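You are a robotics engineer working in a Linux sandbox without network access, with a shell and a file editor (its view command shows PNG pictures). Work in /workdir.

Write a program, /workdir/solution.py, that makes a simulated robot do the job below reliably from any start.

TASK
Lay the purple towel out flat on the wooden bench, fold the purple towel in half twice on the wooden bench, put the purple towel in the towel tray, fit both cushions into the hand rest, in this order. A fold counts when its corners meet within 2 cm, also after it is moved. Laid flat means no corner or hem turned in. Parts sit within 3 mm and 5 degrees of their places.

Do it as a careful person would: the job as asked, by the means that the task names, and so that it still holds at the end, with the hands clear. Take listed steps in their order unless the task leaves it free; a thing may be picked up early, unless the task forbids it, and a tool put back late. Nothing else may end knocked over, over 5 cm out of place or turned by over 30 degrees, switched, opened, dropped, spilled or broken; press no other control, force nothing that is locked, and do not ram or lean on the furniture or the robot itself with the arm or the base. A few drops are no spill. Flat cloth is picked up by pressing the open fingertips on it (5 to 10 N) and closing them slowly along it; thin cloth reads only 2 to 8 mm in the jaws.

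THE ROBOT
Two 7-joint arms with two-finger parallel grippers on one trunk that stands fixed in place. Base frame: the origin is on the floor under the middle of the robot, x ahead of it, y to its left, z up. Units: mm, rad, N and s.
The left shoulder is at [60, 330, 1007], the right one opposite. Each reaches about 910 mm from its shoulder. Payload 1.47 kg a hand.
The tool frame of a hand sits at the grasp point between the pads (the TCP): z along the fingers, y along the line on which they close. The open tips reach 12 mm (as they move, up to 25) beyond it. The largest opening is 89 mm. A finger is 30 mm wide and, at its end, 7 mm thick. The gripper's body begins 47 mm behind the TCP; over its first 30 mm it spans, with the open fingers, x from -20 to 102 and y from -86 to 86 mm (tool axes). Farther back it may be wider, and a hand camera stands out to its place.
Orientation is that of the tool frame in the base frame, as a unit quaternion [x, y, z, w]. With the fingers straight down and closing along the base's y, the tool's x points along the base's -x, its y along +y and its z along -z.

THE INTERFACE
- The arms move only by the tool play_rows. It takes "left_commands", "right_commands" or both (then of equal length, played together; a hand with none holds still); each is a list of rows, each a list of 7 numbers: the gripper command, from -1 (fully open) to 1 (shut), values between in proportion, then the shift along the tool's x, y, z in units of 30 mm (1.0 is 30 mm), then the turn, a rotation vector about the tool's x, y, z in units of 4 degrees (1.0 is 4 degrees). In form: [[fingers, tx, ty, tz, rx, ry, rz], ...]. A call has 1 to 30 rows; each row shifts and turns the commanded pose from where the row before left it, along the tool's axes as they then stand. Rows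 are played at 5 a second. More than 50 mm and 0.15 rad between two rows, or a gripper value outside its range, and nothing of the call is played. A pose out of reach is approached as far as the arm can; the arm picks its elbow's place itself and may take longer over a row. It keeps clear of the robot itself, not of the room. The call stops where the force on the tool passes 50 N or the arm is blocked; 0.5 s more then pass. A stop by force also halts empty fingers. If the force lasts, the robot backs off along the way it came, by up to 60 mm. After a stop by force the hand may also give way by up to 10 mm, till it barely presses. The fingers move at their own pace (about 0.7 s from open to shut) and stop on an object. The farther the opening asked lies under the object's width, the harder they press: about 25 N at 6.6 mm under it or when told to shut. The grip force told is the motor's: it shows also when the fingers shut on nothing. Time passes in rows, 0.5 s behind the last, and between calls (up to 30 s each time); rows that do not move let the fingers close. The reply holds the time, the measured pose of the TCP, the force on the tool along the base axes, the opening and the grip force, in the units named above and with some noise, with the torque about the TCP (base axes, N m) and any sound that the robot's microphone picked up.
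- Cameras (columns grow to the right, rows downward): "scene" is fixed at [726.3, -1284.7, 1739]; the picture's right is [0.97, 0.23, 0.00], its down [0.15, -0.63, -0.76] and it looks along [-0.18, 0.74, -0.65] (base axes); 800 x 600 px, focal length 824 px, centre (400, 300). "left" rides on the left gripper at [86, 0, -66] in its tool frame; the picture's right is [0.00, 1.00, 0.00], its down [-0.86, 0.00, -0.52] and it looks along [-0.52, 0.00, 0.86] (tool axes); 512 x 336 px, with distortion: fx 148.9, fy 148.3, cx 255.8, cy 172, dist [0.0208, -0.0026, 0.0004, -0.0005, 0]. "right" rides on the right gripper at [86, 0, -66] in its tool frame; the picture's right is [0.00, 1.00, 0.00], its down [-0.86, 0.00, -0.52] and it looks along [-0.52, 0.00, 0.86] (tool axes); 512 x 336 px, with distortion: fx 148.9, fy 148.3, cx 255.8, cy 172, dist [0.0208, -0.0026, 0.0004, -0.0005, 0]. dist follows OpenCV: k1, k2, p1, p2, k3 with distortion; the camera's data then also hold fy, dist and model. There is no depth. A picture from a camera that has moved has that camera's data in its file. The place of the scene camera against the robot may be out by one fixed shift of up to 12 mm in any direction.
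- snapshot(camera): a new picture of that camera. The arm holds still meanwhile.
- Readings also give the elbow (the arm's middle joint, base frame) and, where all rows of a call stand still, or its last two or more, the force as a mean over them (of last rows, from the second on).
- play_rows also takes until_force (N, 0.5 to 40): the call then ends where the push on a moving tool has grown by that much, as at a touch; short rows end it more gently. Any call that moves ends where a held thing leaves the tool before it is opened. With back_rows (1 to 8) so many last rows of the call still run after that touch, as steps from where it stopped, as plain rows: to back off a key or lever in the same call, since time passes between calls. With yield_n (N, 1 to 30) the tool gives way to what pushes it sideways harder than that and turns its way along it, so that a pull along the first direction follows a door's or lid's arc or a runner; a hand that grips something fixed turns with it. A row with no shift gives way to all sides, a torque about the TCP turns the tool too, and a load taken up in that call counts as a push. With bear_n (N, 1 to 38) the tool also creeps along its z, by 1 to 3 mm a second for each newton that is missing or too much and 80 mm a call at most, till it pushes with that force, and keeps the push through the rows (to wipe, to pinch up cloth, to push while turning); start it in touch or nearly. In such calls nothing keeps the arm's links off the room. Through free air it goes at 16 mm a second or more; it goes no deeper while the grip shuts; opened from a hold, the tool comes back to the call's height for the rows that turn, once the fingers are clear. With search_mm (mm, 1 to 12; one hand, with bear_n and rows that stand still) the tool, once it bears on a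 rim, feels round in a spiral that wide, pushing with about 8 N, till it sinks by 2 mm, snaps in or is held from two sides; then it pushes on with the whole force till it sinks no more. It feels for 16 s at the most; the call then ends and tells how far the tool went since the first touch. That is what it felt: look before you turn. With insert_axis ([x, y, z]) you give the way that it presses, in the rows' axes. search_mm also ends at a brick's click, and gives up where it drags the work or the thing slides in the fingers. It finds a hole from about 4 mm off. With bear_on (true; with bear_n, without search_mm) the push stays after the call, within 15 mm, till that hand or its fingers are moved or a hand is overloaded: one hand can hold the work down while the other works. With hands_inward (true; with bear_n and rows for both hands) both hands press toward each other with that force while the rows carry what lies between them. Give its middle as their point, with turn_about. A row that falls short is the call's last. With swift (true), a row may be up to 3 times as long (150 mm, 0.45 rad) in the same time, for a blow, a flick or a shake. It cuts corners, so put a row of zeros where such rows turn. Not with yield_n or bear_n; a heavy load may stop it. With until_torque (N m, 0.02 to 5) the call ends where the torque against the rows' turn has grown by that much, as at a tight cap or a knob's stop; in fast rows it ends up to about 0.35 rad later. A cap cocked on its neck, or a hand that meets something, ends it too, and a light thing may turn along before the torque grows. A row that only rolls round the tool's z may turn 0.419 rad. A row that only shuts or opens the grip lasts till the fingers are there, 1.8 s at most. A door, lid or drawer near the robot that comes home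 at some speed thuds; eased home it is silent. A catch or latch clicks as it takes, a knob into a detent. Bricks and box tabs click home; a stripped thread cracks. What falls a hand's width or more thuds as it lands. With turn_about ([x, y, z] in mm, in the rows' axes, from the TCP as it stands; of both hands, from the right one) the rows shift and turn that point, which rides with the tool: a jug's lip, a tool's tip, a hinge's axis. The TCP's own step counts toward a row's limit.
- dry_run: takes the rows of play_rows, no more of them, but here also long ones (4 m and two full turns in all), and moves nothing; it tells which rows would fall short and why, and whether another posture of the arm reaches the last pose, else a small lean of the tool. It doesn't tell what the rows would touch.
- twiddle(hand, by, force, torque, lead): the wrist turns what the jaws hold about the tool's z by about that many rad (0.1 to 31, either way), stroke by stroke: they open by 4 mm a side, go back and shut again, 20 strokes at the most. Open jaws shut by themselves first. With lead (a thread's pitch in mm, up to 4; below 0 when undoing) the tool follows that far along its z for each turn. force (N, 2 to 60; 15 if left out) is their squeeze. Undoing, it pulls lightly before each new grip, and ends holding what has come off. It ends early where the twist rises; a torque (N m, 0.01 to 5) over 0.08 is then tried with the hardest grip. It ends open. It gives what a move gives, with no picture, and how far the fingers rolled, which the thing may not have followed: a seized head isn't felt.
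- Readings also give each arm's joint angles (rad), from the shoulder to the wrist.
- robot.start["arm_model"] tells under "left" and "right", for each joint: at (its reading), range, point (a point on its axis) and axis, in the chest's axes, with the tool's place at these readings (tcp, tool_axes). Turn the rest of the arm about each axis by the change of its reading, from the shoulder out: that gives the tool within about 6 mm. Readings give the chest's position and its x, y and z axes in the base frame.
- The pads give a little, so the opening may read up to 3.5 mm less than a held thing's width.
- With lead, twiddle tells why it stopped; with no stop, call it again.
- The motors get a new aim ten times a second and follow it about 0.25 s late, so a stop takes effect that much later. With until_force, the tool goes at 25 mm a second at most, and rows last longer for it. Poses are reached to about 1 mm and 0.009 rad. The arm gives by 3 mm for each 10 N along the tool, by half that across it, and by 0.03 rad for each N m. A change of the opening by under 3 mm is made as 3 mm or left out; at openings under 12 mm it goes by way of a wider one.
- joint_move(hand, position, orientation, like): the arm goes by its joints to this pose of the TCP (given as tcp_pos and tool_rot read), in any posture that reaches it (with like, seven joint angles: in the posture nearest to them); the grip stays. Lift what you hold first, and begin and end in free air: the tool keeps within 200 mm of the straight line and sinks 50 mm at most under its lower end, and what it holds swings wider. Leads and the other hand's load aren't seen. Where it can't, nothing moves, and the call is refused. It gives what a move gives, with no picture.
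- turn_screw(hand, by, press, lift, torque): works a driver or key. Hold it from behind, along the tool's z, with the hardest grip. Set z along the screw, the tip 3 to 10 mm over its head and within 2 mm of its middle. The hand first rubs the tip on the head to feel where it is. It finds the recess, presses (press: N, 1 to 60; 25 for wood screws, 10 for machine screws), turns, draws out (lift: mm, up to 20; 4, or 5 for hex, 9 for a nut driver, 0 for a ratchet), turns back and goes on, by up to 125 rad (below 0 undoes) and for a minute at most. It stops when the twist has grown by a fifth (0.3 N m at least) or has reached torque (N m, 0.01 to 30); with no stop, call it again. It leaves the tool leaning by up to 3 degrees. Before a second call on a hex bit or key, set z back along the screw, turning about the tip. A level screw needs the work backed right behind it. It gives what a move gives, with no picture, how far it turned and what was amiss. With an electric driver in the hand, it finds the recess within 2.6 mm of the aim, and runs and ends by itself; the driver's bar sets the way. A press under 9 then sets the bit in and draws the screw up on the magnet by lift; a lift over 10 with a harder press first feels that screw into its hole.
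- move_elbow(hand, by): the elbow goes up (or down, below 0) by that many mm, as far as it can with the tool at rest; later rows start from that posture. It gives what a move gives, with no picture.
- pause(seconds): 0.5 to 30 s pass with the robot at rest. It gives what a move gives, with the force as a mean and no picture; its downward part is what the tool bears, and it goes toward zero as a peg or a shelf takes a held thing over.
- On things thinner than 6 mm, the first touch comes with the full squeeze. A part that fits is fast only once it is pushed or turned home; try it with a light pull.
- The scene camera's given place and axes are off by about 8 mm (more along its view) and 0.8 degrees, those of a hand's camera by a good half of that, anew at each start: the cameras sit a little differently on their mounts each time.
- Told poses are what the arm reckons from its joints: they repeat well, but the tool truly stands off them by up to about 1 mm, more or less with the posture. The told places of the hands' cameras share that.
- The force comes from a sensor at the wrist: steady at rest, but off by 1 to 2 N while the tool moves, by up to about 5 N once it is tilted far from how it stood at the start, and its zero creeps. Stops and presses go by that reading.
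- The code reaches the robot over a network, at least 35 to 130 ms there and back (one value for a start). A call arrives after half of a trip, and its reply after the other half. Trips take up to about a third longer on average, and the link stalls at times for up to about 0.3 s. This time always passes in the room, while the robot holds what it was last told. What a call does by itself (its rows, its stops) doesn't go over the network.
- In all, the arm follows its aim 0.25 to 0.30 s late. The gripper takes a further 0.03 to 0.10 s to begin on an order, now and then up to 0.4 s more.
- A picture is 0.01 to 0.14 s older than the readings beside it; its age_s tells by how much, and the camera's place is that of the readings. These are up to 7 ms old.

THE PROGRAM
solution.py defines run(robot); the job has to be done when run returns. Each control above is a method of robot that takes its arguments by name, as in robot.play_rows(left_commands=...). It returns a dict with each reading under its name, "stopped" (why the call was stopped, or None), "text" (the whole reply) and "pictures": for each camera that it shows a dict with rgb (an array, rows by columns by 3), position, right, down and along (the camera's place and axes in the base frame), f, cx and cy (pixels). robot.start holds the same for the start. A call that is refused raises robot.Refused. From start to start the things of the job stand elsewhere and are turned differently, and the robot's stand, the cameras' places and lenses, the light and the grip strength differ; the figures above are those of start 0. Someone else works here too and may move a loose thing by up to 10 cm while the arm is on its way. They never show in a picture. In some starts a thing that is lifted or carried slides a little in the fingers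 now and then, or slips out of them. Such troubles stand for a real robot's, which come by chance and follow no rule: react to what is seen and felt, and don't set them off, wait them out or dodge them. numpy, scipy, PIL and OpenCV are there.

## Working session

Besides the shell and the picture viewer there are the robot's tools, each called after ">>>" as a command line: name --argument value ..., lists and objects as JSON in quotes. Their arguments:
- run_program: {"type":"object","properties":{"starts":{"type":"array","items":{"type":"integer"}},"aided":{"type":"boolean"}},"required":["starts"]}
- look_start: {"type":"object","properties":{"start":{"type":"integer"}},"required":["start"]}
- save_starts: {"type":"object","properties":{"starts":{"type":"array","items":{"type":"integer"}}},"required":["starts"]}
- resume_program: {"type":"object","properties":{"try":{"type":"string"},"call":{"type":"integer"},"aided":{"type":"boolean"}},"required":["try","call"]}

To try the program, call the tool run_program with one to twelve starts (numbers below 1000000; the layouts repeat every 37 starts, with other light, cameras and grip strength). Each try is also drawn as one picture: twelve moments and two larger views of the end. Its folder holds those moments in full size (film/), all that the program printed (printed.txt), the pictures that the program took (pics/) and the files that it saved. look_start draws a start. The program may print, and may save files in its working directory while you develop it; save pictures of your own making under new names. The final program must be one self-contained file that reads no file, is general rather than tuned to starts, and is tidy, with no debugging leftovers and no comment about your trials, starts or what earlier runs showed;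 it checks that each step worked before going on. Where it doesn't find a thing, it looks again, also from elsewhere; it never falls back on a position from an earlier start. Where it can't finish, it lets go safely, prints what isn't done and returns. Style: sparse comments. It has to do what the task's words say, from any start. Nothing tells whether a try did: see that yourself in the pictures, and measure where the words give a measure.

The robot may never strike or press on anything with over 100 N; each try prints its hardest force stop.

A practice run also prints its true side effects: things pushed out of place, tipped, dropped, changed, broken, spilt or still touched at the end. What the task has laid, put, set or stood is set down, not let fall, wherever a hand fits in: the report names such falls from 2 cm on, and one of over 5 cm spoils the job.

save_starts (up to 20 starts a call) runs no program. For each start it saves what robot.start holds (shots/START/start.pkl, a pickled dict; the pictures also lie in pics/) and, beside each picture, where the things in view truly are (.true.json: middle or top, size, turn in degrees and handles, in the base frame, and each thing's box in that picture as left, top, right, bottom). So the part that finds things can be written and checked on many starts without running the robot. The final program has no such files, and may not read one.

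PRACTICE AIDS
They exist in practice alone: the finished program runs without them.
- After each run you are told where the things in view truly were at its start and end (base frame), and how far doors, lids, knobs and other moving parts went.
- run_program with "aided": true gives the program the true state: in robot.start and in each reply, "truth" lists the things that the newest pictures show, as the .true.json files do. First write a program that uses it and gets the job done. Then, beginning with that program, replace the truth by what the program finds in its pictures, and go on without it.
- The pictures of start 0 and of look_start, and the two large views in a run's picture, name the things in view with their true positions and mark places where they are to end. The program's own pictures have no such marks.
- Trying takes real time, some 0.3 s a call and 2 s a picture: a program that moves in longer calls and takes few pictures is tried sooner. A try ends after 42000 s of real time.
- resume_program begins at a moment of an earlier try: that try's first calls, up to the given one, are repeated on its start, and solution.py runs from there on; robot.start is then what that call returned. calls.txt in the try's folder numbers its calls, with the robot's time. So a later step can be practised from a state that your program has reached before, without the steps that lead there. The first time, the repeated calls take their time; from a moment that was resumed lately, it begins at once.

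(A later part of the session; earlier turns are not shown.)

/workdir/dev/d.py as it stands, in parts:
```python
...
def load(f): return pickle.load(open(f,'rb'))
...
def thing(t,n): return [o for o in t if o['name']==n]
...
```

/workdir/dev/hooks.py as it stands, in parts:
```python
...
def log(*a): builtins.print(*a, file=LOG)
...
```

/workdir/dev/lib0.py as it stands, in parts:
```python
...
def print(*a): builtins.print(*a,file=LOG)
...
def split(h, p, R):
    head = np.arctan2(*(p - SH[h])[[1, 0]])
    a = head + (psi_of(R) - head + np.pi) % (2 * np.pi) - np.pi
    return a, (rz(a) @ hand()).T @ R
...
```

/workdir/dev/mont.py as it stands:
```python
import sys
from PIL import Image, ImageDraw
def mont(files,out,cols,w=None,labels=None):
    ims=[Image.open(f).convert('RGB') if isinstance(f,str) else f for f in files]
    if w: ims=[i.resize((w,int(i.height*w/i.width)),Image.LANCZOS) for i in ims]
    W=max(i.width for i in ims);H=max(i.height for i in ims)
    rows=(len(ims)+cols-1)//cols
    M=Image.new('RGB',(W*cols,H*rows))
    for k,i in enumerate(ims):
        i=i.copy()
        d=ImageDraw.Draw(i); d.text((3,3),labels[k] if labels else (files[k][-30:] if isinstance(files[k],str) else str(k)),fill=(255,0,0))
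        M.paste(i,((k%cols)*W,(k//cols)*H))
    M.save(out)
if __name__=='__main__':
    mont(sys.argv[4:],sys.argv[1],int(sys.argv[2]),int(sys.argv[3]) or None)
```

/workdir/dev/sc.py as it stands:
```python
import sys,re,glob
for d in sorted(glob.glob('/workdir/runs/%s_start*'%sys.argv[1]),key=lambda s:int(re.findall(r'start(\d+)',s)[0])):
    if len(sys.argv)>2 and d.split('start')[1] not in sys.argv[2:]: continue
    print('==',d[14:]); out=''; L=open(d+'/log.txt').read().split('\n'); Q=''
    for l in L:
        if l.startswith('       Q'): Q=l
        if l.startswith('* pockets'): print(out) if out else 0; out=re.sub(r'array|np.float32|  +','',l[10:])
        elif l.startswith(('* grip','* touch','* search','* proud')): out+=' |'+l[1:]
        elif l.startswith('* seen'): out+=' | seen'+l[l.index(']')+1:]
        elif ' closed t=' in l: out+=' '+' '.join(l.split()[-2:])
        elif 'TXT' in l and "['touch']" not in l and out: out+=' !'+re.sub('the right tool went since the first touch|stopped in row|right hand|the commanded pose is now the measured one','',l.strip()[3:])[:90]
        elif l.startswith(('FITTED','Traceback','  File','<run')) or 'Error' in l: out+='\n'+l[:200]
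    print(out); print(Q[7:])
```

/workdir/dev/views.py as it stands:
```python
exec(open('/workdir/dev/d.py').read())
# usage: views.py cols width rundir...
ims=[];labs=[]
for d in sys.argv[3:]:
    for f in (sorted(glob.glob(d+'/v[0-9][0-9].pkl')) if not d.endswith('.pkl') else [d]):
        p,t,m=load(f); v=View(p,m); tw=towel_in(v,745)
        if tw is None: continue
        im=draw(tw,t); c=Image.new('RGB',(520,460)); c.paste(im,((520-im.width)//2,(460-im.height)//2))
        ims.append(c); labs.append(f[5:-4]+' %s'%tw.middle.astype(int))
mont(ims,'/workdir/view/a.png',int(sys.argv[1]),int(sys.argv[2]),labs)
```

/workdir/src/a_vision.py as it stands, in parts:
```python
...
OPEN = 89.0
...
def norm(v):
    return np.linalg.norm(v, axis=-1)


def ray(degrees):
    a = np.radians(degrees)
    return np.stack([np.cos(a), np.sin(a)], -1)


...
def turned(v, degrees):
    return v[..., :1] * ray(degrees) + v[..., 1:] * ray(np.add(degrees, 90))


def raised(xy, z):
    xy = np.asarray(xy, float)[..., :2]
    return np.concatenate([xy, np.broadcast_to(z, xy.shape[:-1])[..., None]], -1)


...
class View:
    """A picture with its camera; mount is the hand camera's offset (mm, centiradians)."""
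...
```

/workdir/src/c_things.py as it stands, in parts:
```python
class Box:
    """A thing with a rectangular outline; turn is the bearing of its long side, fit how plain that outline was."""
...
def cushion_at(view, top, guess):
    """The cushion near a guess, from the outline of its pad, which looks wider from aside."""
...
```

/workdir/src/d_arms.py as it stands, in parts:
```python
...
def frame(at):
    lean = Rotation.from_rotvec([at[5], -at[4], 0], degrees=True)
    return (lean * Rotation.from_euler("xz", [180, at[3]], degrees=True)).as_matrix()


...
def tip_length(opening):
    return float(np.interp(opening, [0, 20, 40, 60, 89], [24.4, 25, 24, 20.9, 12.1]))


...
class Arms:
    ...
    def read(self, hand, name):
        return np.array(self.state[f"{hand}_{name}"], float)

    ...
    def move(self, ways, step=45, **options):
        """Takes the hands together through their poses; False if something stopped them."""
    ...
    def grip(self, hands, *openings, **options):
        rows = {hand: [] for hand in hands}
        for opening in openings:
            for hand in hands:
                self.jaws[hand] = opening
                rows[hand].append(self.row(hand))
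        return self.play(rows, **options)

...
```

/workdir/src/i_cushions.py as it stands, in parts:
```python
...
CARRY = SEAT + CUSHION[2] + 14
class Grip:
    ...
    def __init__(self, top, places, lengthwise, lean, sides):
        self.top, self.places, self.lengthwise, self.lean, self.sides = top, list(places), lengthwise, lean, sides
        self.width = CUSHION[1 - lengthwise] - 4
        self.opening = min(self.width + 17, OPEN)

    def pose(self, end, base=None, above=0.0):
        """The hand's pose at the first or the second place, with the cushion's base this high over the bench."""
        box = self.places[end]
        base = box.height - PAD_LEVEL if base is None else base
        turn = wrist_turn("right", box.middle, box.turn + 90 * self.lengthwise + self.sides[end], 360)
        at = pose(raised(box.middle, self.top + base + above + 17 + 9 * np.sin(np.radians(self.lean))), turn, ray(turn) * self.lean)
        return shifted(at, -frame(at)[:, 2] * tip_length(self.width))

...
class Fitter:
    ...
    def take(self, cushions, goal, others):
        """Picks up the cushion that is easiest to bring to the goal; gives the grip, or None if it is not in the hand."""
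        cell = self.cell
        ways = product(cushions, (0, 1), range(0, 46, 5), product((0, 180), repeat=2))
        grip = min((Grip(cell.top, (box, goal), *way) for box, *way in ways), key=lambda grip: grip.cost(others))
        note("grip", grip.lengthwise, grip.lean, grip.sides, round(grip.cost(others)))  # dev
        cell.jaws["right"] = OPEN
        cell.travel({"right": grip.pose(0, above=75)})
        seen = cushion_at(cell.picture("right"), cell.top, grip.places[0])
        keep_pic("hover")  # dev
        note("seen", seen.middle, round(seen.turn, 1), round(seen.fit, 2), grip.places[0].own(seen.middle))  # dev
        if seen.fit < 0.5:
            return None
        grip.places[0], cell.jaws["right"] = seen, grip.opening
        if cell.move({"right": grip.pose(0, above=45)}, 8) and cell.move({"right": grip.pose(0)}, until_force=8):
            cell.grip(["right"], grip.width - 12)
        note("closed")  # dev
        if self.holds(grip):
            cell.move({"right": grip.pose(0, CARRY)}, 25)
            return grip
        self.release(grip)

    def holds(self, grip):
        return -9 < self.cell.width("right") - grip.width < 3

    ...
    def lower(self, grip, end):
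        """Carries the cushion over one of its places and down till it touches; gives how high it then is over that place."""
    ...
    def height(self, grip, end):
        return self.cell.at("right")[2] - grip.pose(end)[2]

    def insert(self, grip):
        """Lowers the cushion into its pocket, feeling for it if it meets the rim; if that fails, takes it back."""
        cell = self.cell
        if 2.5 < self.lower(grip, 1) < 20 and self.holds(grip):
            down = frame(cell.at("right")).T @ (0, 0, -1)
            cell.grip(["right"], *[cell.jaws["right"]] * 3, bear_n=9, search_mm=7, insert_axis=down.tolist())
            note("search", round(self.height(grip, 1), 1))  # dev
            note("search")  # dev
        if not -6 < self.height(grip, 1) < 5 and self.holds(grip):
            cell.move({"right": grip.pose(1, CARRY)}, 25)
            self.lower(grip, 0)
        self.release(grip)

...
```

```bash
cd /workdir && python3 dev/sc.py 018
```

```text
== 018_start0
[ 846.-400.2] 101.9 0.69 [] | grip 1 30 (180, 180) 47 | seen 110.4 0.81 [0.5 2. ] w70.4 g15 | touch 11.2 ![20] [': [-2.0, -1.9, -8.3]', ' 3 (): it sank and bears again, or is held from two sides;  | search 2.3
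[ 847.-400.9] 102.4 0.47 [(([-47.6,0.9]), -0.3, 0.76)] | proud -0.4 30 | grip 1 20 (180, 180) 72 | seen 146.8 0.8 [1.3 1.7] w64.8 g0
[ 846.7 -400.7] 102.2 0.44 [(([-47.8,0.2]), -0.2, 0.76)] | grip 1 20 (180, 180) 70 | seen 145.8 0.81 [0.8 2.4] w70.7 g15 | touch 10.4 ![54] [': [-1.1, 0.6, -7.8]', ' 3 (): it sank and bears again, or is held from two sides; ' | search 2.6
[ 846.-401.9] 101.9 0.2 [(([-47.3,-0.5]), 0.1, 0.72), (([46.4, -0.4]), 1.0, 0.67)] | proud -0.2 25
FITTED True
Q rest [846.0, -402.0, 769.0] -78.0 t0 c[855.0, -448.0, 806.0] -78.0 t0 rel[46.9 -0.8] c[837.0, -357.0, 806.0] -78.0 t0 rel[-45.9   0.6]
== 018_start1
[ 736. -410.] 92.2 0.73 [] | grip 0 0 (180, 180) 4 | seen 93.4 0.8 [-0.9  2.8] w36.9 g0
[ 736.3 -410.1] 92.2 0.71 [] | grip 0 0 (180, 180) 4 | seen 92.3 0.78 [-1.   3.5] w44.8 g26 | touch 2.6 ![31] [': [0.7, -3.2, 0.0]'] | search 2.2
[ 740.3 -414.2] 89.0 0.53 [(([-47.3,0. ]), 0.5, 0.74)] | proud -0.4 5 | grip 0 0 (180, 180) 5 | seen 95.7 0.79 [0.1 1.3] w44.8 g26 | touch 3.0 ![49] [': [1.4, -2.6, -0.2]'] | search 2.7
[ 738.6 -415.9] 88.5 0.19 [(([-47.6,-0.1]), 0.7, 0.74), (([45. , -0.3]), 0.6, 0.67)] | proud -0.3 0
FITTED True
Q rest [739.0, -416.0, 769.0] -91.0 t0 c[740.0, -371.0, 806.0] -91.0 t0 rel[-45.    0.2] c[737.0, -462.0, 806.0] 89.0 t0 rel[46.  -1.2]
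== 018_start9
[ 835.8 -423. ] 2.6 0.68 [] | grip 0 35 (180, 0) 87 | seen 93.4 0.82 [1.1 0.6] w45.6 g21 | touch 11.2 ![21] [': [-1.4, 0.3, -7.8]', ' 3 (): it sank and bears again, or is held from two sides; ' | search 2.9
[ 835.3 -422.5] 3.2 0.4 [(([47.5, -0.5]), -0.9, 0.76)] | proud 0.4 35 | grip 0 10 (0, 0) 12 | seen 22.1 0.81 [-0.4 -1. ] w45.2 g27 | touch 5.3 ![41] [': [-14.2, -4.0, -0.1]'] | search 5.0
[ 821.8 -424.6] 0.0 0.21 [(([49.2,0.1]), 0.3, 0.77), (([-46.3,-1.4]), 0.5, 0.72)] | proud 0.2 35 | proud -0.2 10
FITTED True
Q rest [823.0, -427.0, 769.0] -180.0 t0 c[870.0, -426.0, 806.0] 0.0 t0 rel[-47.  -1.] c[776.0, -428.0, 806.0] 0.0 t0 rel[47.  1.]
== 018_start18
[ 848.2 -433.4] 49.9 0.8 [] | grip 1 40 (180, 180) 56 | seen 90.3 0.81 [-0.4  2. ] w71.5 g16 | touch 9.4 ![20] [': [2.4, 4.9, -4.1]'] | search 5.2 | touch 6.3
[ 847.3 -432.9] 48.3 0.81 [] | grip 1 40 (180, 180) 66 | seen 90.2 0.81 [1.6 2. ] w71.5 g17 | touch 11.7 ![42] [': [-0.7, 12.1, -2.1]'] | search 2.9
[ 844.5 -424.6] 48.4 0.49 [(([47.5, -0.9]), -0.6, 0.73)] | proud -0.6 35 | grip 0 35 (180, 0) 64 | seen 91.4 0.81 [-0.5  1.8] w46.0 g23 | touch 9.4 ![66] [': [-2.8, -1.0, -7.3]', ' 3 (): it sank and bears again, or is held from two sides;  | search 1.7
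[ 844.-425.4] 47.8 0.21 [(([-45.4,-0.7]), 0.1, 0.66), (([48. , -0.2]), -0.1, 0.67)] | proud -0.3 20
FITTED True
Q rest [843.0, -426.0, 769.0] 47.0 t0 c[875.0, -392.0, 806.0] -133.0 t0 rel[46.7 -0.2] c[813.0, -460.0, 806.0] 47.0 t0 rel[-45.3  -1.2]
== 018_start20
[ 792.-572.3] 124.2 0.67 [] | grip 0 35 (0, 180) 39 | seen 80.6 0.82 [0.6 1.9] w44.9 g26 | touch 15.1 ![20] [': [2.5, 4.0, -5.9]'] | search 9.2 | touch 8.1
[ 793. -571.] 123.3 0.68 [] | grip 0 35 (0, 180) 39 | seen 81.5 0.82 [0.6 2.2] w44.9 g27 | touch 14.2 ![42] [': [-1.5, 1.3, -8.6]', ' 3 (): it sank and bears again, or is held from two sides; ' | search 5.2 | touch 5.2
[ 793.-571.3] 123.1 0.67 [] | grip 0 35 (0, 180) 39 | seen 82.1 0.82 [0.4 2.1] w44.9 g27 | touch 10.0 ![65] [': [-0.9, 4.2, -7.4]', ' 3 (): it sank and bears again, or is held from two sides; ' | search 1.7
[ 793.3 -570.8] 123.7 0.42 [(([-45.2,0. ]), -0.5, 0.77)] | proud -0.7 30 | grip 0 15 (180, 180) 19 | seen 89.5 0.8 [0. 0.] w45.2 g27 | touch 9.0 ![86] [': [0.9, 9.3, -0.4]'] | search 1.6
[ 792. -563.] 124.0 0.19 [(([-47.3,0.6]), -0.4, 0.76), (([47.1, -0.4]), 0.4, 0.7)] | proud -0.7 15
FITTED True
Q rest [791.0, -563.0, 769.0] -56.0 t0 c[765.0, -524.0, 806.0] -56.0 t0 rel[-46.9   0.3] c[817.0, -602.0, 806.0] 123.0 t0 rel[46.9 -0.3]
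== 018_start22
[ 695.5 -337.4] 90.4 0.67 [] | grip 0 0 (0, 180) 5 | seen 75.4 0.8 [0.7 2.5] w46.5 g18 | touch 1.3
[ 695.5 -338.6] 90.2 0.4 [(([-45. ,-1.1]), 0.3, 0.74)] | proud -0.9 0 | grip 0 0 (0, 0) 5 | seen 72.1 0.8 [0.4 1.8] w45.9 g18 | touch 1.5
[ 695.5 -336.2] 89.9 0.16 [(([-47. ,-1.2]), 0.7, 0.72), (([44.2,0. ]), 0.6, 0.66)] | proud -1.1 0
FITTED True
Q rest [695.0, -340.0, 769.0] -90.0 t0 c[696.0, -385.0, 806.0] -90.0 t0 rel[45.  1.] c[695.0, -294.0, 806.0] 90.0 t0 rel[-46.   0.]
== 018_start33
[ 837.7 -376.3] 74.6 0.77 [] | grip 1 25 (180, 180) 41 | seen 84.6 0.81 [1.1 2.4] w71.2 g13 | touch 11.1 ![21] [': [-3.2, -1.2, -8.4]', ' 3 (): it sank and bears again, or is held from two sides;  | search 2.2
[ 837.8 -375.4] 74.9 0.44 [(([44.5, -0.8]), -0.1, 0.63)] | proud -1.0 25 | grip 1 20 (180, 180) 86 | seen 98.4 0.81 [0. 2.] w71.2 g13 | touch 11.2 ![39] [': [-3.7, -1.3, -8.4]', ' 3 (): it sank and bears again, or is held from two sides;  | search 2.6
[ 836.8 -375.9] 74.6 0.23 [(([-47.2,-0.6]), -0.4, 0.71), (([47.1, -0.6]), 0.1, 0.64)] | proud -1.0 20
FITTED True
Q rest [837.0, -376.0, 769.0] 74.0 t0 c[850.0, -331.0, 806.0] -106.0 t0 rel[46.8 -0.1] c[825.0, -421.0, 806.0] -106.0 t0 rel[-46.6  -0.9]
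== 018_start34
[ 838.-241.7] 42.8 0.73 [] | grip 0 40 (0, 0) 43 | seen 70.3 0.82 [-0.3  1. ] w45.9 g22 | touch 9.5 ![23] [': [-3.1, -3.5, -6.4]', ' 3 (): it sank and bears again, or is held from two sides;  | search 2.5
[ 838.2 -242.3] 42.6 0.41 [(([45.7, -0.3]), 0.1, 0.66)] | proud -0.9 35 | grip 0 15 (180, 0) 18 | seen 97.4 0.8 [-1.4  3.1] w45.5 g23 | touch 2.4
[ 838.2 -242.2] 43.3 0.19 [(([-47.7,-0.2]), -0.6, 0.68), (([45.1, -0.3]), -0.3, 0.61)] | proud -0.9 15
FITTED True
Q rest [838.0, -242.0, 769.0] 43.0 t0 c[871.0, -211.0, 806.0] -137.0 t0 rel[45.3  0.2] c[803.0, -274.0, 806.0] 43.0 t0 rel[-47.4   0.5]
```

```bash
cd /workdir && cat > /tmp/v10.py <<'EOF'
exec(open('/workdir/dev/d.py').read())
import re
np.set_printoptions(precision=1, suppress=True, linewidth=200, legacy='1.25')
for d in sorted(glob.glob('runs/%s_start*'%sys.argv[1])):
    L=open(d+'/log.txt').read().split('\n'); out=''
    for i,l in enumerate(L):
        if l.startswith('* grip'): print(out) if out else 0; lw=int(l.split()[2]); out=d[14:]+' '+l[7:12]
        m=re.match(r'\[\d+\] (closed|above|touch|search) t.* r \[([^\]]*)\]',l)
        if m:
            at=np.array(m.group(2).split(),float); tip=at[:3]+frame(at)[:,2]*tip_length((49,77)[lw])
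            cs=[(np.array(eval(a)),float(y),t,np.array(r.split(),float)) for a,y,t,r in re.findall(r'c(\[[^\]]*\]) (\S+) t(\S+) rel\[([^\]]*)\]',L[i+1])]
            c=min(cs,key=lambda c:norm(c[0]-tip))
            out+=' | %s %s z%.0f t%s'%(m.group(1)[0],turned((c[0]-tip)[:2],-at[3]),c[0][2]-tip[2],c[2])
            if m.group(1)=='above': out+=' rel%s'%c[3]
    print(out)
EOF
python3 /tmp/v10.py 018
```

```text
0 1 30  | c [ 0.7 -0.5] z-7 t0 | a [ 1.1 -0.9] z-7 t1 rel[46.3  2.2] | t [ 1.  -0.5] z-7 t0 | s [ 0.9 -0.5] z-5 t2
0 1 20  | c [-64.5 -18.4] z-4 t0
0 1 20  | c [-0.6 -0. ] z-5 t0 | a [-0.1  0. ] z-6 t1 rel[-46.7   1.7] | t [ 0.3 -0.7] z-6 t1 | s [ 0.4 -0.2] z-5 t0
1 0 0 ( | c [ 86.8 -27. ] z-0 t0
1 0 0 ( | c [-0.2 -0. ] z-2 t0 | a [-0.3 -0.2] z-3 t1 rel[46.1  1.4] | t [ 0.  -0.4] z-2 t0 | s [0.3 0.5] z-2 t0
1 0 0 ( | c [-0.9  0. ] z-2 t0 | a [-0.3 -0.1] z-3 t0 rel[-46.    0.2] | t [-0.5  0.1] z-2 t0 | s [-0.5 -0. ] z-2 t0
18 1 40  | c [2.3 0.3] z-8 t0 | a [ 0.7 -0.5] z-13 t4 rel[46.8 -0.4] | t [ 1.7 -0.6] z-14 t4 | s [ 1.5 -1.1] z-12 t0 | a [ 1.  -0.5] z-12 t2 rel[-109.4  127.5] | t [ 0.9 -0.9] z-12 t2
18 1 40  | c [ 1.8 -0.5] z-7 t0 | a [ 2.  -0.2] z-10 t2 rel[46.6 -2.4] | t [ 2.  -0.1] z-10 t2 | s [ 2.7 -1.1] z-9 t0
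18 0 35  | c [ 3.3 -0.5] z-6 t0 | a [ 0.7 -0.4] z-7 t0 rel[-43.2  -2. ] | t [ 1.2 -0.1] z-7 t0 | s [ 1.4 -0. ] z-6 t0
20 0 35  | c [1.1 0.1] z-6 t0 | a [ 2.5 -0.3] z-12 t1 rel[50.5 -0.3] | t [ 2.9 -0.4] z-12 t1 | s [ 3.1 -0. ] z-10 t6 | a [ 4.2 -0.2] z-10 t5 rel[ -84.9 -114.2] | t [4.  0.1] z-10 t5
20 0 35  | c [1.7 0.4] z-7 t0 | a [0.8 0. ] z-11 t2 rel[47.4  1.4] | t [0.9 0.2] z-11 t2 | s [1.6 0.5] z-10 t0 | a [ 1.7 -0.1] z-11 t1 rel[ -84.  -114.7] | t [ 1.9 -0.4] z-10 t1
20 0 35  | c [ 2.4 -0.2] z-6 t0 | a [1.6 0.3] z-7 t0 rel[48.   2.2] | t [ 1.2 -0. ] z-8 t0 | s [ 2.  -0.5] z-6 t0
20 0 15  | c [0.1 0.3] z-4 t0 | a [0.3 0.1] z-5 t1 rel[-44.1   0. ] | t [0.1 0.4] z-5 t0 | s [-0.4 -0.3] z-4 t0
22 0 0 ( | c [-0.9 -0. ] z-1 t0 | a [ 0.2 -0.4] z-1 t0 rel[44. -0.] | t [0.4 0.1] z-1 t0
22 0 0 ( | c [-2.7 -0.2] z-1 t0 | a [-2.  -0.2] z-2 t0 rel[-46.   1.] | t [-2.7  0. ] z-1 t0
33 1 25  | c [2.7 0.7] z-6 t0 | a [2.6 0.5] z-7 t1 rel[46.4 -2.3] | t [2.1 0.3] z-6 t0 | s [2.  0.5] z-6 t0
33 1 20  | c [2.3 0.6] z-6 t0 | a [1.6 0.3] z-6 t0 rel[-45.1  -2.5] | t [1.6 1. ] z-6 t0 | s [2.2 0.6] z-5 t0
34 0 40  | c [ 2.4 -0.2] z-7 t0 | a [ 2.5 -0.6] z-7 t0 rel[48.8 -0.4] | t [ 3.1 -0.3] z-7 t0 | s [2.7 0.1] z-7 t2
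34 0 15  | c [-0.8  0.5] z-4 t0 | a [-0.6 -1. ] z-5 t0 rel[-46.6  -1.6] | t [-0.7 -0.5] z-4 t0
9 0 35  | c [ 2.  -0.3] z-7 t0 | a [ 1.8 -0.8] z-9 t0 rel[-49.   -0.3] | t [ 2.  -0.7] z-8 t0 | s [ 1.7 -0.9] z-8 t0
9 0 10  | c [-0.8 -0.7] z-3 t0 | a [-1.  -0.5] z-7 t0 rel[46.  -0.6] | t [-0.6 -0.1] z-6 t0 | s [-0.6 -0.4] z-6 t0
```

```bash
cd /workdir && cat > /tmp/v11.py <<'EOF'
exec(open('/workdir/dev/d.py').read())
import re
np.set_printoptions(precision=1, suppress=True, linewidth=200, legacy='1.25')
for d in sorted(glob.glob('runs/%s_start*'%sys.argv[1])):
    L=open(d+'/log.txt').read().split('\n')
    G=[l[7:12] for l in L if l.startswith('* grip')]
    C=[np.array(re.search(r' r \[([^\]]*)\]',l).group(1).split(),float) for l in L if ' closed t=' in l]
    for g,at,f in zip(G,C,sorted(glob.glob(d+'/p*_hover.pkl'))):
        p,t,m=load(f); v=View(p,m); tip=at[:3]+frame(at)[:,2]*tip_length((49,77)[int(g[0])])
        o=min(thing(t,'cushion'),key=lambda o:norm(np.array(o['centre'])-tip))
        b=cushion_at(v,740,Box(o['centre'][:2],o['yaw'],(81,53),25))
        print(d[14:],g,'seen-true',turned(b.middle-o['centre'][:2],-at[3]),'tip-seen',turned(tip[:2]-b.middle,-at[3]), 'z',round(tip[2]-740-17-9*np.sin(np.radians(norm(at[4:]))),1), 'lean',round(norm(at[4:]),1))
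EOF
python3 /tmp/v11.py 018
```

```text
0 1 30  seen-true [0.7 0.5] tip-seen [ 0.5 -0.7] z 2.3 lean 30.2
0 1 20  seen-true [ 0.8 -0.3] tip-seen [0.6 0.2] z -0.4 lean 20.3
0 1 20  seen-true [1.5 0.2] tip-seen [-0.3 -1. ] z 2.4 lean 19.7
1 0 0 ( seen-true [ 0.9 -1.4] tip-seen [-0.1  0.2] z -0.9 lean 0.4
1 0 0 ( seen-true [ 0.9 -1.3] tip-seen [-0.7 -0.6] z 1.8 lean 0.1
1 0 0 ( seen-true [ 0.3 -1.3] tip-seen [-0.5  0.4] z 2.3 lean 0.3
18 1 40  seen-true [0. 0.] tip-seen [ 0.7 -0.3] z 2.7 lean 40.2
18 1 40  seen-true [0.2 0.7] tip-seen [-0.1 -0.1] z 1.5 lean 39.8
18 0 35  seen-true [-1.7  1. ] tip-seen [-0.5  0.5] z 0.8 lean 34.6
20 0 35  seen-true [ 0.3 -0.2] tip-seen [-0.3 -0.7] z 0.7 lean 35.0
20 0 35  seen-true [ 0.4 -0.9] tip-seen [-0.9 -0.3] z 1.4 lean 34.9
20 0 35  seen-true [-0.4 -0.1] tip-seen [-0.8 -0.6] z 1.2 lean 34.8
20 0 15  seen-true [0.7 0.5] tip-seen [0.2 0.3] z 1.6 lean 15.3
22 0 0 ( seen-true [2.1 0.8] tip-seen [-0.2 -0.5] z 1.1 lean 0.3
22 0 0 ( seen-true [2.3 0.3] tip-seen [ 0.4 -0.1] z 0.8 lean 0.2
33 1 25  seen-true [-0.7 -0.3] tip-seen [ 0.9 -0. ] z 2.4 lean 25.3
33 1 20  seen-true [-1.  -0.1] tip-seen [ 0.7 -0.8] z 2.6 lean 20.1
34 0 40  seen-true [-0.4  0.3] tip-seen [-0.8 -0.8] z 1.1 lean 40.1
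34 0 15  seen-true [ 0.9 -0.6] tip-seen [0.  1.1] z 1.8 lean 14.8
9 0 35  seen-true [-2.1 -1.2] tip-seen [-0.   0.5] z 1.8 lean 35.0
9 0 10  seen-true [0.6 0.9] tip-seen [ 0.2 -0.1] z 1.8 lean 10.1
```

```bash
cd /workdir && python3 - <<'EOF'
p='/workdir/src/i_cushions.py'; s=open(p).read()
s=s.replace('''        self.opening = min(self.width + 17, OPEN)
''','''        self.opening = min(self.width + 17, OPEN)
        self.offset = np.zeros(2)
''')
s=s.replace('''        at = pose(raised(box.middle, self.top + base + above + 17 + 9 * np.sin(np.radians(self.lean))), turn, ray(turn) * self.lean)
''','''        level = self.top + base + above + 16 + 9 * np.sin(np.radians(self.lean)) + self.offset[1]
        at = pose(raised(box.middle - ray(turn) * self.offset[0], level), turn, ray(turn) * self.lean)
''')
s=s.replace('''        if self.holds(grip):
            cell.move({"right": grip.pose(0, CARRY)}, 25)
''','''        if self.holds(grip):
            # Leaning fingers push the cushion ahead a little as they shut.
            grip.offset = np.array([grip.lean / 20 + 0.7 * grip.lengthwise, self.height(grip, 0)])
            cell.move({"right": grip.pose(0, CARRY)}, 25)
''')
s=s.replace("if 2.5 < self.lower(grip, 1) < 20","if 3.5 < self.lower(grip, 1) < 20").replace("search_mm=7","search_mm=6").replace("if not -6 < self.height(grip, 1) < 5 and","if not -6 < self.height(grip, 1) < 5.5 and")
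open(p,'w').write(s)
EOF
for s in 0 3 4 30; do echo == $s; grep -A40 "^packet" runs/014_start$s/log.txt | grep -v "^\*" | cut -c1-170 | head -14;  grep -B1 "^packet" runs/014_start$s/log.txt | head -1; done; grep -A22 "v06" runs/016_start9/log.txt | cut -c1-170
```

```text
== 0
== 3
packet [ 397.    55.8  398.5 -153.1  541.9 -151.8  539.8   47.1]
[66] press t=142.8 wall=1071 r [ 458.6 -129.4  768.     0.5    0.2    5.4] sw2 F[-1.4  0.2  4.5] w67.7 g2
       T [[401, -147, 758], [397, -140, 749], [400, -148, 744], [400, -134, 765]] open 0.26 top 774
[67] shut t=145.6 wall=1124 r [461.  -98.  776.4   0.3   0.8   5.4] sw3 F[-0.5 -1.3 12.3] w17.7 g20
       T [[411, -113, 796], [410, -122, 771], [417, -126, 758], [417, -83, 803]] open 0.22 top 803
[68] hang t=147.8 wall=1162 r [467.7 -50.6 939.2   0.6  -0.6  -0.3] sw1 F[-0.6  0.3 -0.4] w15.1 g14
       T [[413, -62, 952], [411, -73, 929], [421, -76, 918], [420, -26, 956]] open 0.09 top 956
[71] above t=151.7 wall=1224 r [ 339.3 -370.6  945.7   87.    -0.2    0.2] sw14 F[ 0.   0.6 -0.7] w13.3 g21
       T [[360, -415, 943], [362, -425, 925], [362, -421, 916], [313, -419, 960]] open 0.07 top 961
[73] in t=154.4 wall=1266 r [ 452.1 -405.2  796.    86.9   -0.2    0. ] sw3 F[-0.4  0.2  1.1] w13.3 g21
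       T [[475, -449, 794], [477, -455, 774], [470, -458, 756], [437, -458, 812]] open 0.20 top 818
[75] released t=157.4 wall=1299 r [ 483.9 -407.1  864.9   86.8    0.1   -0.2] sw0 F[-0.3  0.4 -0.2] w70.0 g0
       T [[498, -465, 760], [489, -471, 749], [474, -472, 747], [490, -464, 772]] open 0.25 top 781
[80] end t=162.3 wall=1315 r [ 333.4 -389.9  915.8   -0.    12.1    0. ] sw9 F[ 0.   0.3 -0.2] w88.7 g0
       T [[401, -147, 758], [397, -140, 749], [400, -148, 744], [398, -134, 764]] open 0.26 top 776
== 4
packet [ 398.1   53.6  404.2 -158.   546.4 -152.1  540.    47.9]
   TXT[64] ['the left forearm leant on something, up to 36 N', 'stopped in row 6 (left hand): the arm was blocked (forearm on something outside); the commanded pose is no
[65] hang t=135.9 wall=1057
       T [[407, -153, 762], [407, -145, 749], [400, -144, 744], [409, -137, 763]] open 0.28 top 786
[68] above t=139.9 wall=1070
       T [[407, -153, 762], [407, -145, 749], [400, -144, 744], [409, -137, 763]] open 0.28 top 786
[70] in t=143.1 wall=1081 r [ 513.9 -603.5  794.6   90.2    0.    -0.2] sw14 F[-0.5  0.  -0.4] w66.8 g0
       T [[407, -153, 762], [407, -145, 749], [400, -144, 744], [409, -137, 763]] open 0.28 top 786
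[72] released t=146.2 wall=1092 r [ 547.2 -604.   865.6   90.2    0.1   -0.1] sw13 F[-0.2 -0.4  0. ] w70.0 g0
       T [[407, -153, 762], [407, -145, 749], [400, -144, 744], [409, -137, 763]] open 0.28 top 786
   TXT[74] ['the left forearm leant on something, up to 45 N', 'stopped in row 4 (left hand): the arm was blocked; the commanded pose is now the measured one']
[77] end t=149.4 wall=1106 r [ 526.  -598.1  872.2   78.     1.7    0.1] sw3 F[-0.3  0.  -0.3] w88.8 g0
       T [[407, -153, 762], [407, -145, 749], [400, -144, 744], [409, -137, 763]] open 0.28 top 786
       T [[407, -153, 762], [407, -145, 749], [400, -144, 744], [409, -137, 763]] open 0.28 top 786
== 30
[65] look v06 area 0.26 [([414, -213], 0.14), ([556, -216], 0.73), ([559, -26], 0.53), ([408, -19], 0.64)]
       T [[426, -215, 764], [433, -215, 749], [417, -214, 746], [419, -208, 769]] open 0.27 top 795
* sides [198.6 141.6 197.8 149.7] 7.0 0.97
* raise right 8
[69] press t=148.8 wall=1117 r [483.8 -44.  776.6   0.5   0.2  -4.7] sw0 F[0.2 0.3 0. ] w66.8 g0
       T [[426, -215, 764], [433, -215, 749], [417, -214, 746], [419, -209, 769]] open 0.26 top 795
[70] shut t=151.3 wall=1157 r [485.6 -73.4 776.6   0.6   0.6  -4.6] sw0 F[0.1 2.4 8.7] w12.7 g28
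       T [[427, -216, 763], [434, -215, 749], [417, -214, 745], [420, -208, 768]] open 0.22 top 792
[71] hang t=153.8 wall=1199 r [ 483.2 -158.1  963.5    0.9   -0.   -25.1] sw0 F[ 0.3 -0.1 -0.9] w12.0 g27
       T [[430, -201, 796], [426, -171, 787], [428, -161, 743], [420, -205, 816]] open 0.10 top 969
[73] above t=158.4 wall=1276 r [ 413.9 -511.5  971.3  -93.3  -24.8    1. ] sw3 F[ 0.8  0.2 -1.3] w11.6 g26
       T [[372, -464, 801], [409, -454, 794], [424, -453, 747], [372, -449, 822]] open 0.10 top 977
[75] in t=161.8 wall=1335 r [ 534.5 -517.   790.9  -93.1   -5.3    0.2] sw12 F[0.3 0.1 0.1] w11.2 g25
       T [[391, -465, 775], [427, -462, 752], [430, -454, 747], [405, -446, 777]] open 0.22 top 797
[77] released t=165.0 wall=1363 r [ 566.2 -518.4  858.5  -92.9   -4.9    0.3] sw11 F[ 0.2 -0.1 -0.4] w70.4 g0
       T [[397, -463, 775], [427, -462, 752], [430, -453, 747], [411, -445, 778]] open 0.24 top 789
* raise right 12
[81] look v07 area 0.37 [([600, -425], 0.1), ([541, -423], 0.0)]
       T [[397, -463, 775], [427, -462, 752], [430, -453, 747], [411, -445, 778]] open 0.24 top 789
STOWED True
[81] end t=171.4 wall=1379
       T [[397, -463, 775], [427, -462, 752], [430, -453, 747], [411, -445, 778]] open 0.24 top 789
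```

```bash
cd /workdir && python3 dev/sm.py 016 | cut -c1-200; python3 dev/views.py 8 240 runs/016_start0 runs/016_start4 runs/016_start30 runs/016_start9
```

```text
== 016_start0

place [540.   27.5] {'shut': 0.5, 'low': 14, 'ops': 9}

[3] v01 0.26 dragL sh(6.8/5)
[14] v02 0.39 spread sh(5.3/6,4.1/25)
[27] v03 0.92 open 0.94 z[3, 5, 6, 3] [369 263 378 279] 14.7 0.93 spreadF sh(4.1/6,5.6/18)
[40] v04 0.92 open 0.94 z[13, 10, 3, 3] spreadF sh(4.4/25,4.1/6)
[53] v05 0.97 open 0.99 z[3, 6, 9, 8] [400 276 383 280] 8.2 0.98 spreadF sh(4.1/9,4.4/7)
[66] v06 0.96 open 0.97 z[10, 11, 3, 3] [404 262 399 275. ] 5.2 0.97 spread sh(3.6/8,4.4/25)
[78] v07 0.99 open 1.00 z[7, 7, 3, 3] [399 277 397 275] 5.1 1.0 sh(4.8/25,4.4/25)
[92] v08 0.49 pairs [-14, -16, 9] [6, -2, 5] [402 130 403. 142] 13.3 0.97
[94] v09 0.51 pairs [-14, -16, 9] [6, -2, 5] [407 133 407. 144. ] 13.3 0.51 spread sh(4.8/25,5.3/5)
STOWED False
 [103] end t=241.5 wall=1968
== 016_start4

place [540.    2.5] {'low': 8, 'ops': 9}

[4] v01 0.29 dragL sh(8.0/10)
[15] v02 0.43 spread sh(4.0/27,6.8/15)
[28] v03 0.80 [315 281. 337 277] 11.8 0.81 spreadF sh(4.0/11,4.8/28)
[41] v04 0.82 [337 297 312 279] 14.0 0.83 spread sh(4.0/7,4.0/28)
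[53] v05 0.82 [338 290 311 272] 8.7 0.83 spread sh(3.6/8,4.8/16)
[65] v06 0.82 [340 286 313 278] 8.1 0.83 spreadF sh(4.8/29,4.4/28)
[77] v07 0.92 open 0.92 z[3, 3, 3, 6] [402 252 337 277] 11.0 0.93 spread sh(3.2/28,2.8/28)
[89] v08 0.93 open 0.95 z[3, 3, 3, 3] spreadF sh(4.4/28,4.4/28)
[102] v09 0.97 open 0.99 z[3, 11, 7, 9] [401 272 383 279] 6.7 0.98 spreadF sh(4.4/28,4.0/6)
STOWED False
 [111] end t=268.2 wall=2380
== 016_start9

place [540.   27.5] {'low': 14, 'ops': 9}

[3] v01 0.29 dragL sh(8.4/13)
[14] v02 0.49 spread sh(4.3/28,3.6/28)
[26] v03 0.92 open 0.93 z[3, 3, 9, 3] [401 250 357 277] 14.4 0.93 spreadF sh(3.6/10,4.8/28)
[40] v04 0.99 open 1.00 z[5, 11, 6, 10] [395 274 396 275] 3.9 1.0 sh(6.4/16,5.2/18)
[54] v05 0.52 pairs [5, -4, 3] [16, -2, 5] [393 138 414 134] 5.8 1.02 sh(11.6/26)
[65] v06 0.26 spread 16 rel [[9, -1], [16, -1], [0, 0], [2, 6]] z[24, 9, 6, 29] [198 141 197 149] 7.0 0.97 sh(12.7/28) ha(12.0/27) ab(11.6/26)
[81] v07 0.37 spread 34 rel [[-33, -10], [-3, -9], [0, 0], [-19, 8]] z[35, 12, 7, 38]
STOWED True
 [81] end t=171.4 wall=1379
== 016_start30

place [540.  102.5] {'shut': 0.5, 'low': 8, 'ops': 9}

[3] v01 0.29 dragL sh(8.8/7)
[14] v02 0.59 spread sh(4.0/24,4.5/24)
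[27] v03 0.78 [305 257 304 280. ] 11.7 0.79 spreadF sh(3.2/24,4.0/6) ![33] ['stopped in row 8 (right hand): the held thing left the tool; the commanded pose is now the measured 
[40] v04 0.37 spread sh(6.4/15,4.8/6)
[52] v05 0.72 [272 385 333 193] 7.6 0.73 dragL^ sh(3.5/4)
[64] v06 0.41 dragR^ sh(4.0/5) ![69] ['right hand out of reach, approached as far as the arm can: row 14 (row 14: the arm is stretched; sho ![71] ['right hand out of reach, approached as far as the ar
[74] v07 0.18 dragL sh(6.4/4)
[84] v08 0.27 [198 132. 192 148] 15.7 0.28 dragL sh(4.0/24)
[95] v09 0.30 dragL^ sh(5.6/15)
STOWED False
 [104] end t=259.5 wall=2021
```

View /workdir/view/a.png

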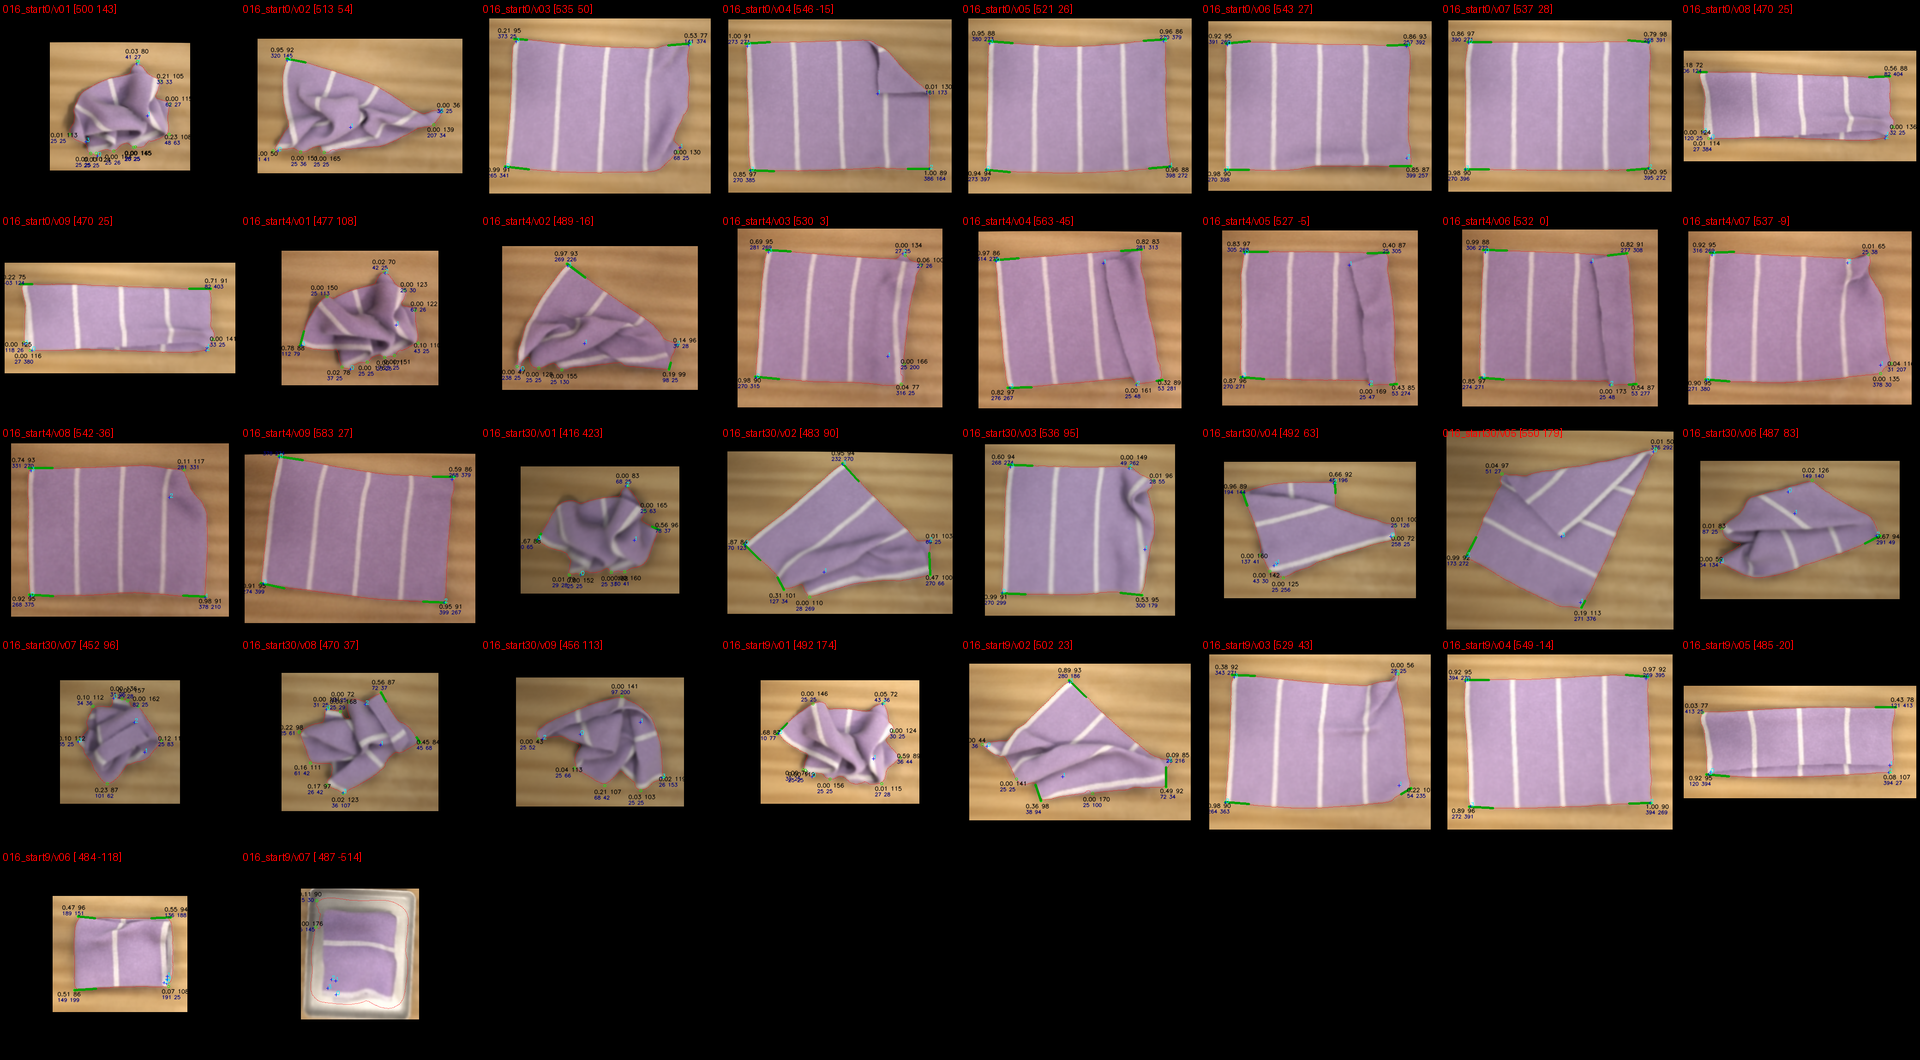

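```bash
cd /workdir && for s in 0 4 30; do grep -E "press t|shut t|lifted t|taut t|laid t" runs/016_start$s/log.txt | python3 -c "
import sys,re
out=''
for l in sys.stdin:
    tag=l.split()[1]; t=float(re.search(r't=([\d.]+)',l).group(1))
    if tag=='press': print(out); out=''; t0=t
    P=re.findall(r'[lr] \[([^\]]*)\] sw\d+ F\[([^\]]*)\] w([\d.]+) g(\d+)',l)
    out+=' %s'%tag[:3]+('(%.1fs)'%(t-t0) if tag=='shut' else '')+' '+','.join('%s/%s'%(p[2],p[3])+('z%.0f'%(float(p[0].split()[2])-740) if tag in('shut','press') else '') for p in P if tag!='x')
    if tag=='taut' and len(P)==2: out+=' span%.0f'%(float(P[0][0].split()[1])-float(P[1][0].split()[1]))
print(out)"; done | cut -c1-190
```

```text
 pre 49.1/1z23 shu(7.0s) 6.8/5z25
 pre 49.6/2z26,48.8/0z23 shu(6.4s) 5.3/6z28,4.1/25z25 lif 4.1/25,4.1/24 tau 4.1/25,4.1/25 span354 lai 4.1/25,4.1/24
 pre 49.6/0z26,49.1/1z26 shu(6.4s) 4.1/6z28,5.6/18z28 lif 4.1/5,5.6/18 tau 4.1/6,5.6/18 span276 lai 4.1/6,5.6/18
 pre 49.6/0z25,49.1/0z26 shu(6.4s) 4.4/25z28,4.1/6z28 lif 2.4/25,3.2/4 tau 2.4/25,3.2/4 span364 lai 2.0/25,3.2/4
 pre 49.1/1z26,49.6/1z26 shu(6.4s) 4.1/9z28,4.4/7z28 lif 3.2/25,4.4/6 tau 3.2/25,4.4/6 span362 lai 3.2/25,4.4/6
 pre 49.6/2z26,49.1/1z26 shu(6.4s) 3.6/8z28,4.4/25z28 lif 3.6/8,4.4/25 tau 3.6/9,4.4/25 span357 lai 3.6/8,4.4/24
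 pre 47.9/2z26,47.9/1z27 shu(2.6s) 4.8/25z28,4.4/25z28
 pre 48.8/0z23,49.1/1z29 shu(6.4s) 4.8/25z25,5.3/5z31 lif 4.4/24,4.4/3 tau 4.4/25,4.4/2 span365 lai 3.6/25,4.4/3

 pre 49.2/1z25 shu(7.2s) 8.0/10z27
 pre 49.6/2z26,49.2/1z26 shu(6.4s) 4.0/27z28,6.8/15z28 lif 4.0/28,6.8/15 tau 4.0/28,6.8/15 span271 lai 4.0/28,6.8/14
 pre 49.6/1z26,48.8/0z27 shu(6.4s) 4.0/11z28,4.8/28z29 lif 3.2/9,4.4/28 tau 2.8/7,3.6/28 span279 lai 2.8/7,3.2/28
 pre 49.2/1z26,49.2/1z29 shu(6.4s) 4.0/7z28,4.0/28z31 lif 4.0/7,3.6/28 tau 4.0/7,3.6/28 span285 lai 4.0/6,3.6/28
 pre 49.2/2z26,49.2/1z29 shu(6.3s) 3.6/8z28,4.8/16z31 lif 3.6/8,4.0/28 tau 3.6/9,4.0/28 span276 lai 3.6/9,4.0/28
 pre 49.2/1z25,49.6/1z28 shu(2.5s) 4.8/29z28,4.4/28z31 lif 4.4/28,4.0/28 tau 4.4/28,4.0/28 span298 lai 4.4/28,4.4/28
 pre 48.8/2z26,48.8/0z26 shu(2.5s) 3.2/28z28,2.8/28z28 lif 3.2/28,2.8/28 tau 3.2/28,2.8/28 span248 lai 3.2/28,2.8/28
 pre 48.8/1z26,49.6/1z25 shu(3.0s) 4.4/28z28,4.4/28z28 lif 4.4/28,4.0/28 tau 4.8/28,4.0/28 span335 lai 4.4/27,4.0/28
 pre 49.2/2z25,49.2/1z26 shu(6.4s) 4.4/28z28,4.0/6z28 lif 4.4/28,3.6/6 tau 4.4/28,3.6/5 span349 lai 4.4/28,3.6/5

 pre 49.6/1z25 shu(7.3s) 8.8/7z28
 pre 49.6/2z27,49.6/1z29 shu(2.5s) 4.0/24z29,4.5/24z32 lif 4.0/23,3.2/24 tau 4.0/24,3.2/24 span247 lai 4.0/24,3.2/24
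 pre 49.3/1z26,49.3/1z29 shu(6.4s) 3.2/24z29,4.0/6z31 lif 3.2/24,0.0/20 tau 3.2/24,0.0/20 span260 lai 3.2/24,0.0/20
 pre 49.3/1z33,49.3/0z23 shu(6.4s) 6.4/15z35,4.8/6z25 lif 3.5/24,4.8/5 tau 3.5/24,4.8/6 span349 lai 3.5/24,4.8/6
 pre 49.3/2z26 shu(6.5s) 3.5/4z29
 pre 49.3/1z26 shu(6.4s) 4.0/5z28
 pre 49.3/1z24 shu(7.7s) 6.4/4z25
 pre 49.3/1z33 shu(2.5s) 4.0/24z34
 pre 48.8/0z24 shu(2.8s) 5.6/15z26
```

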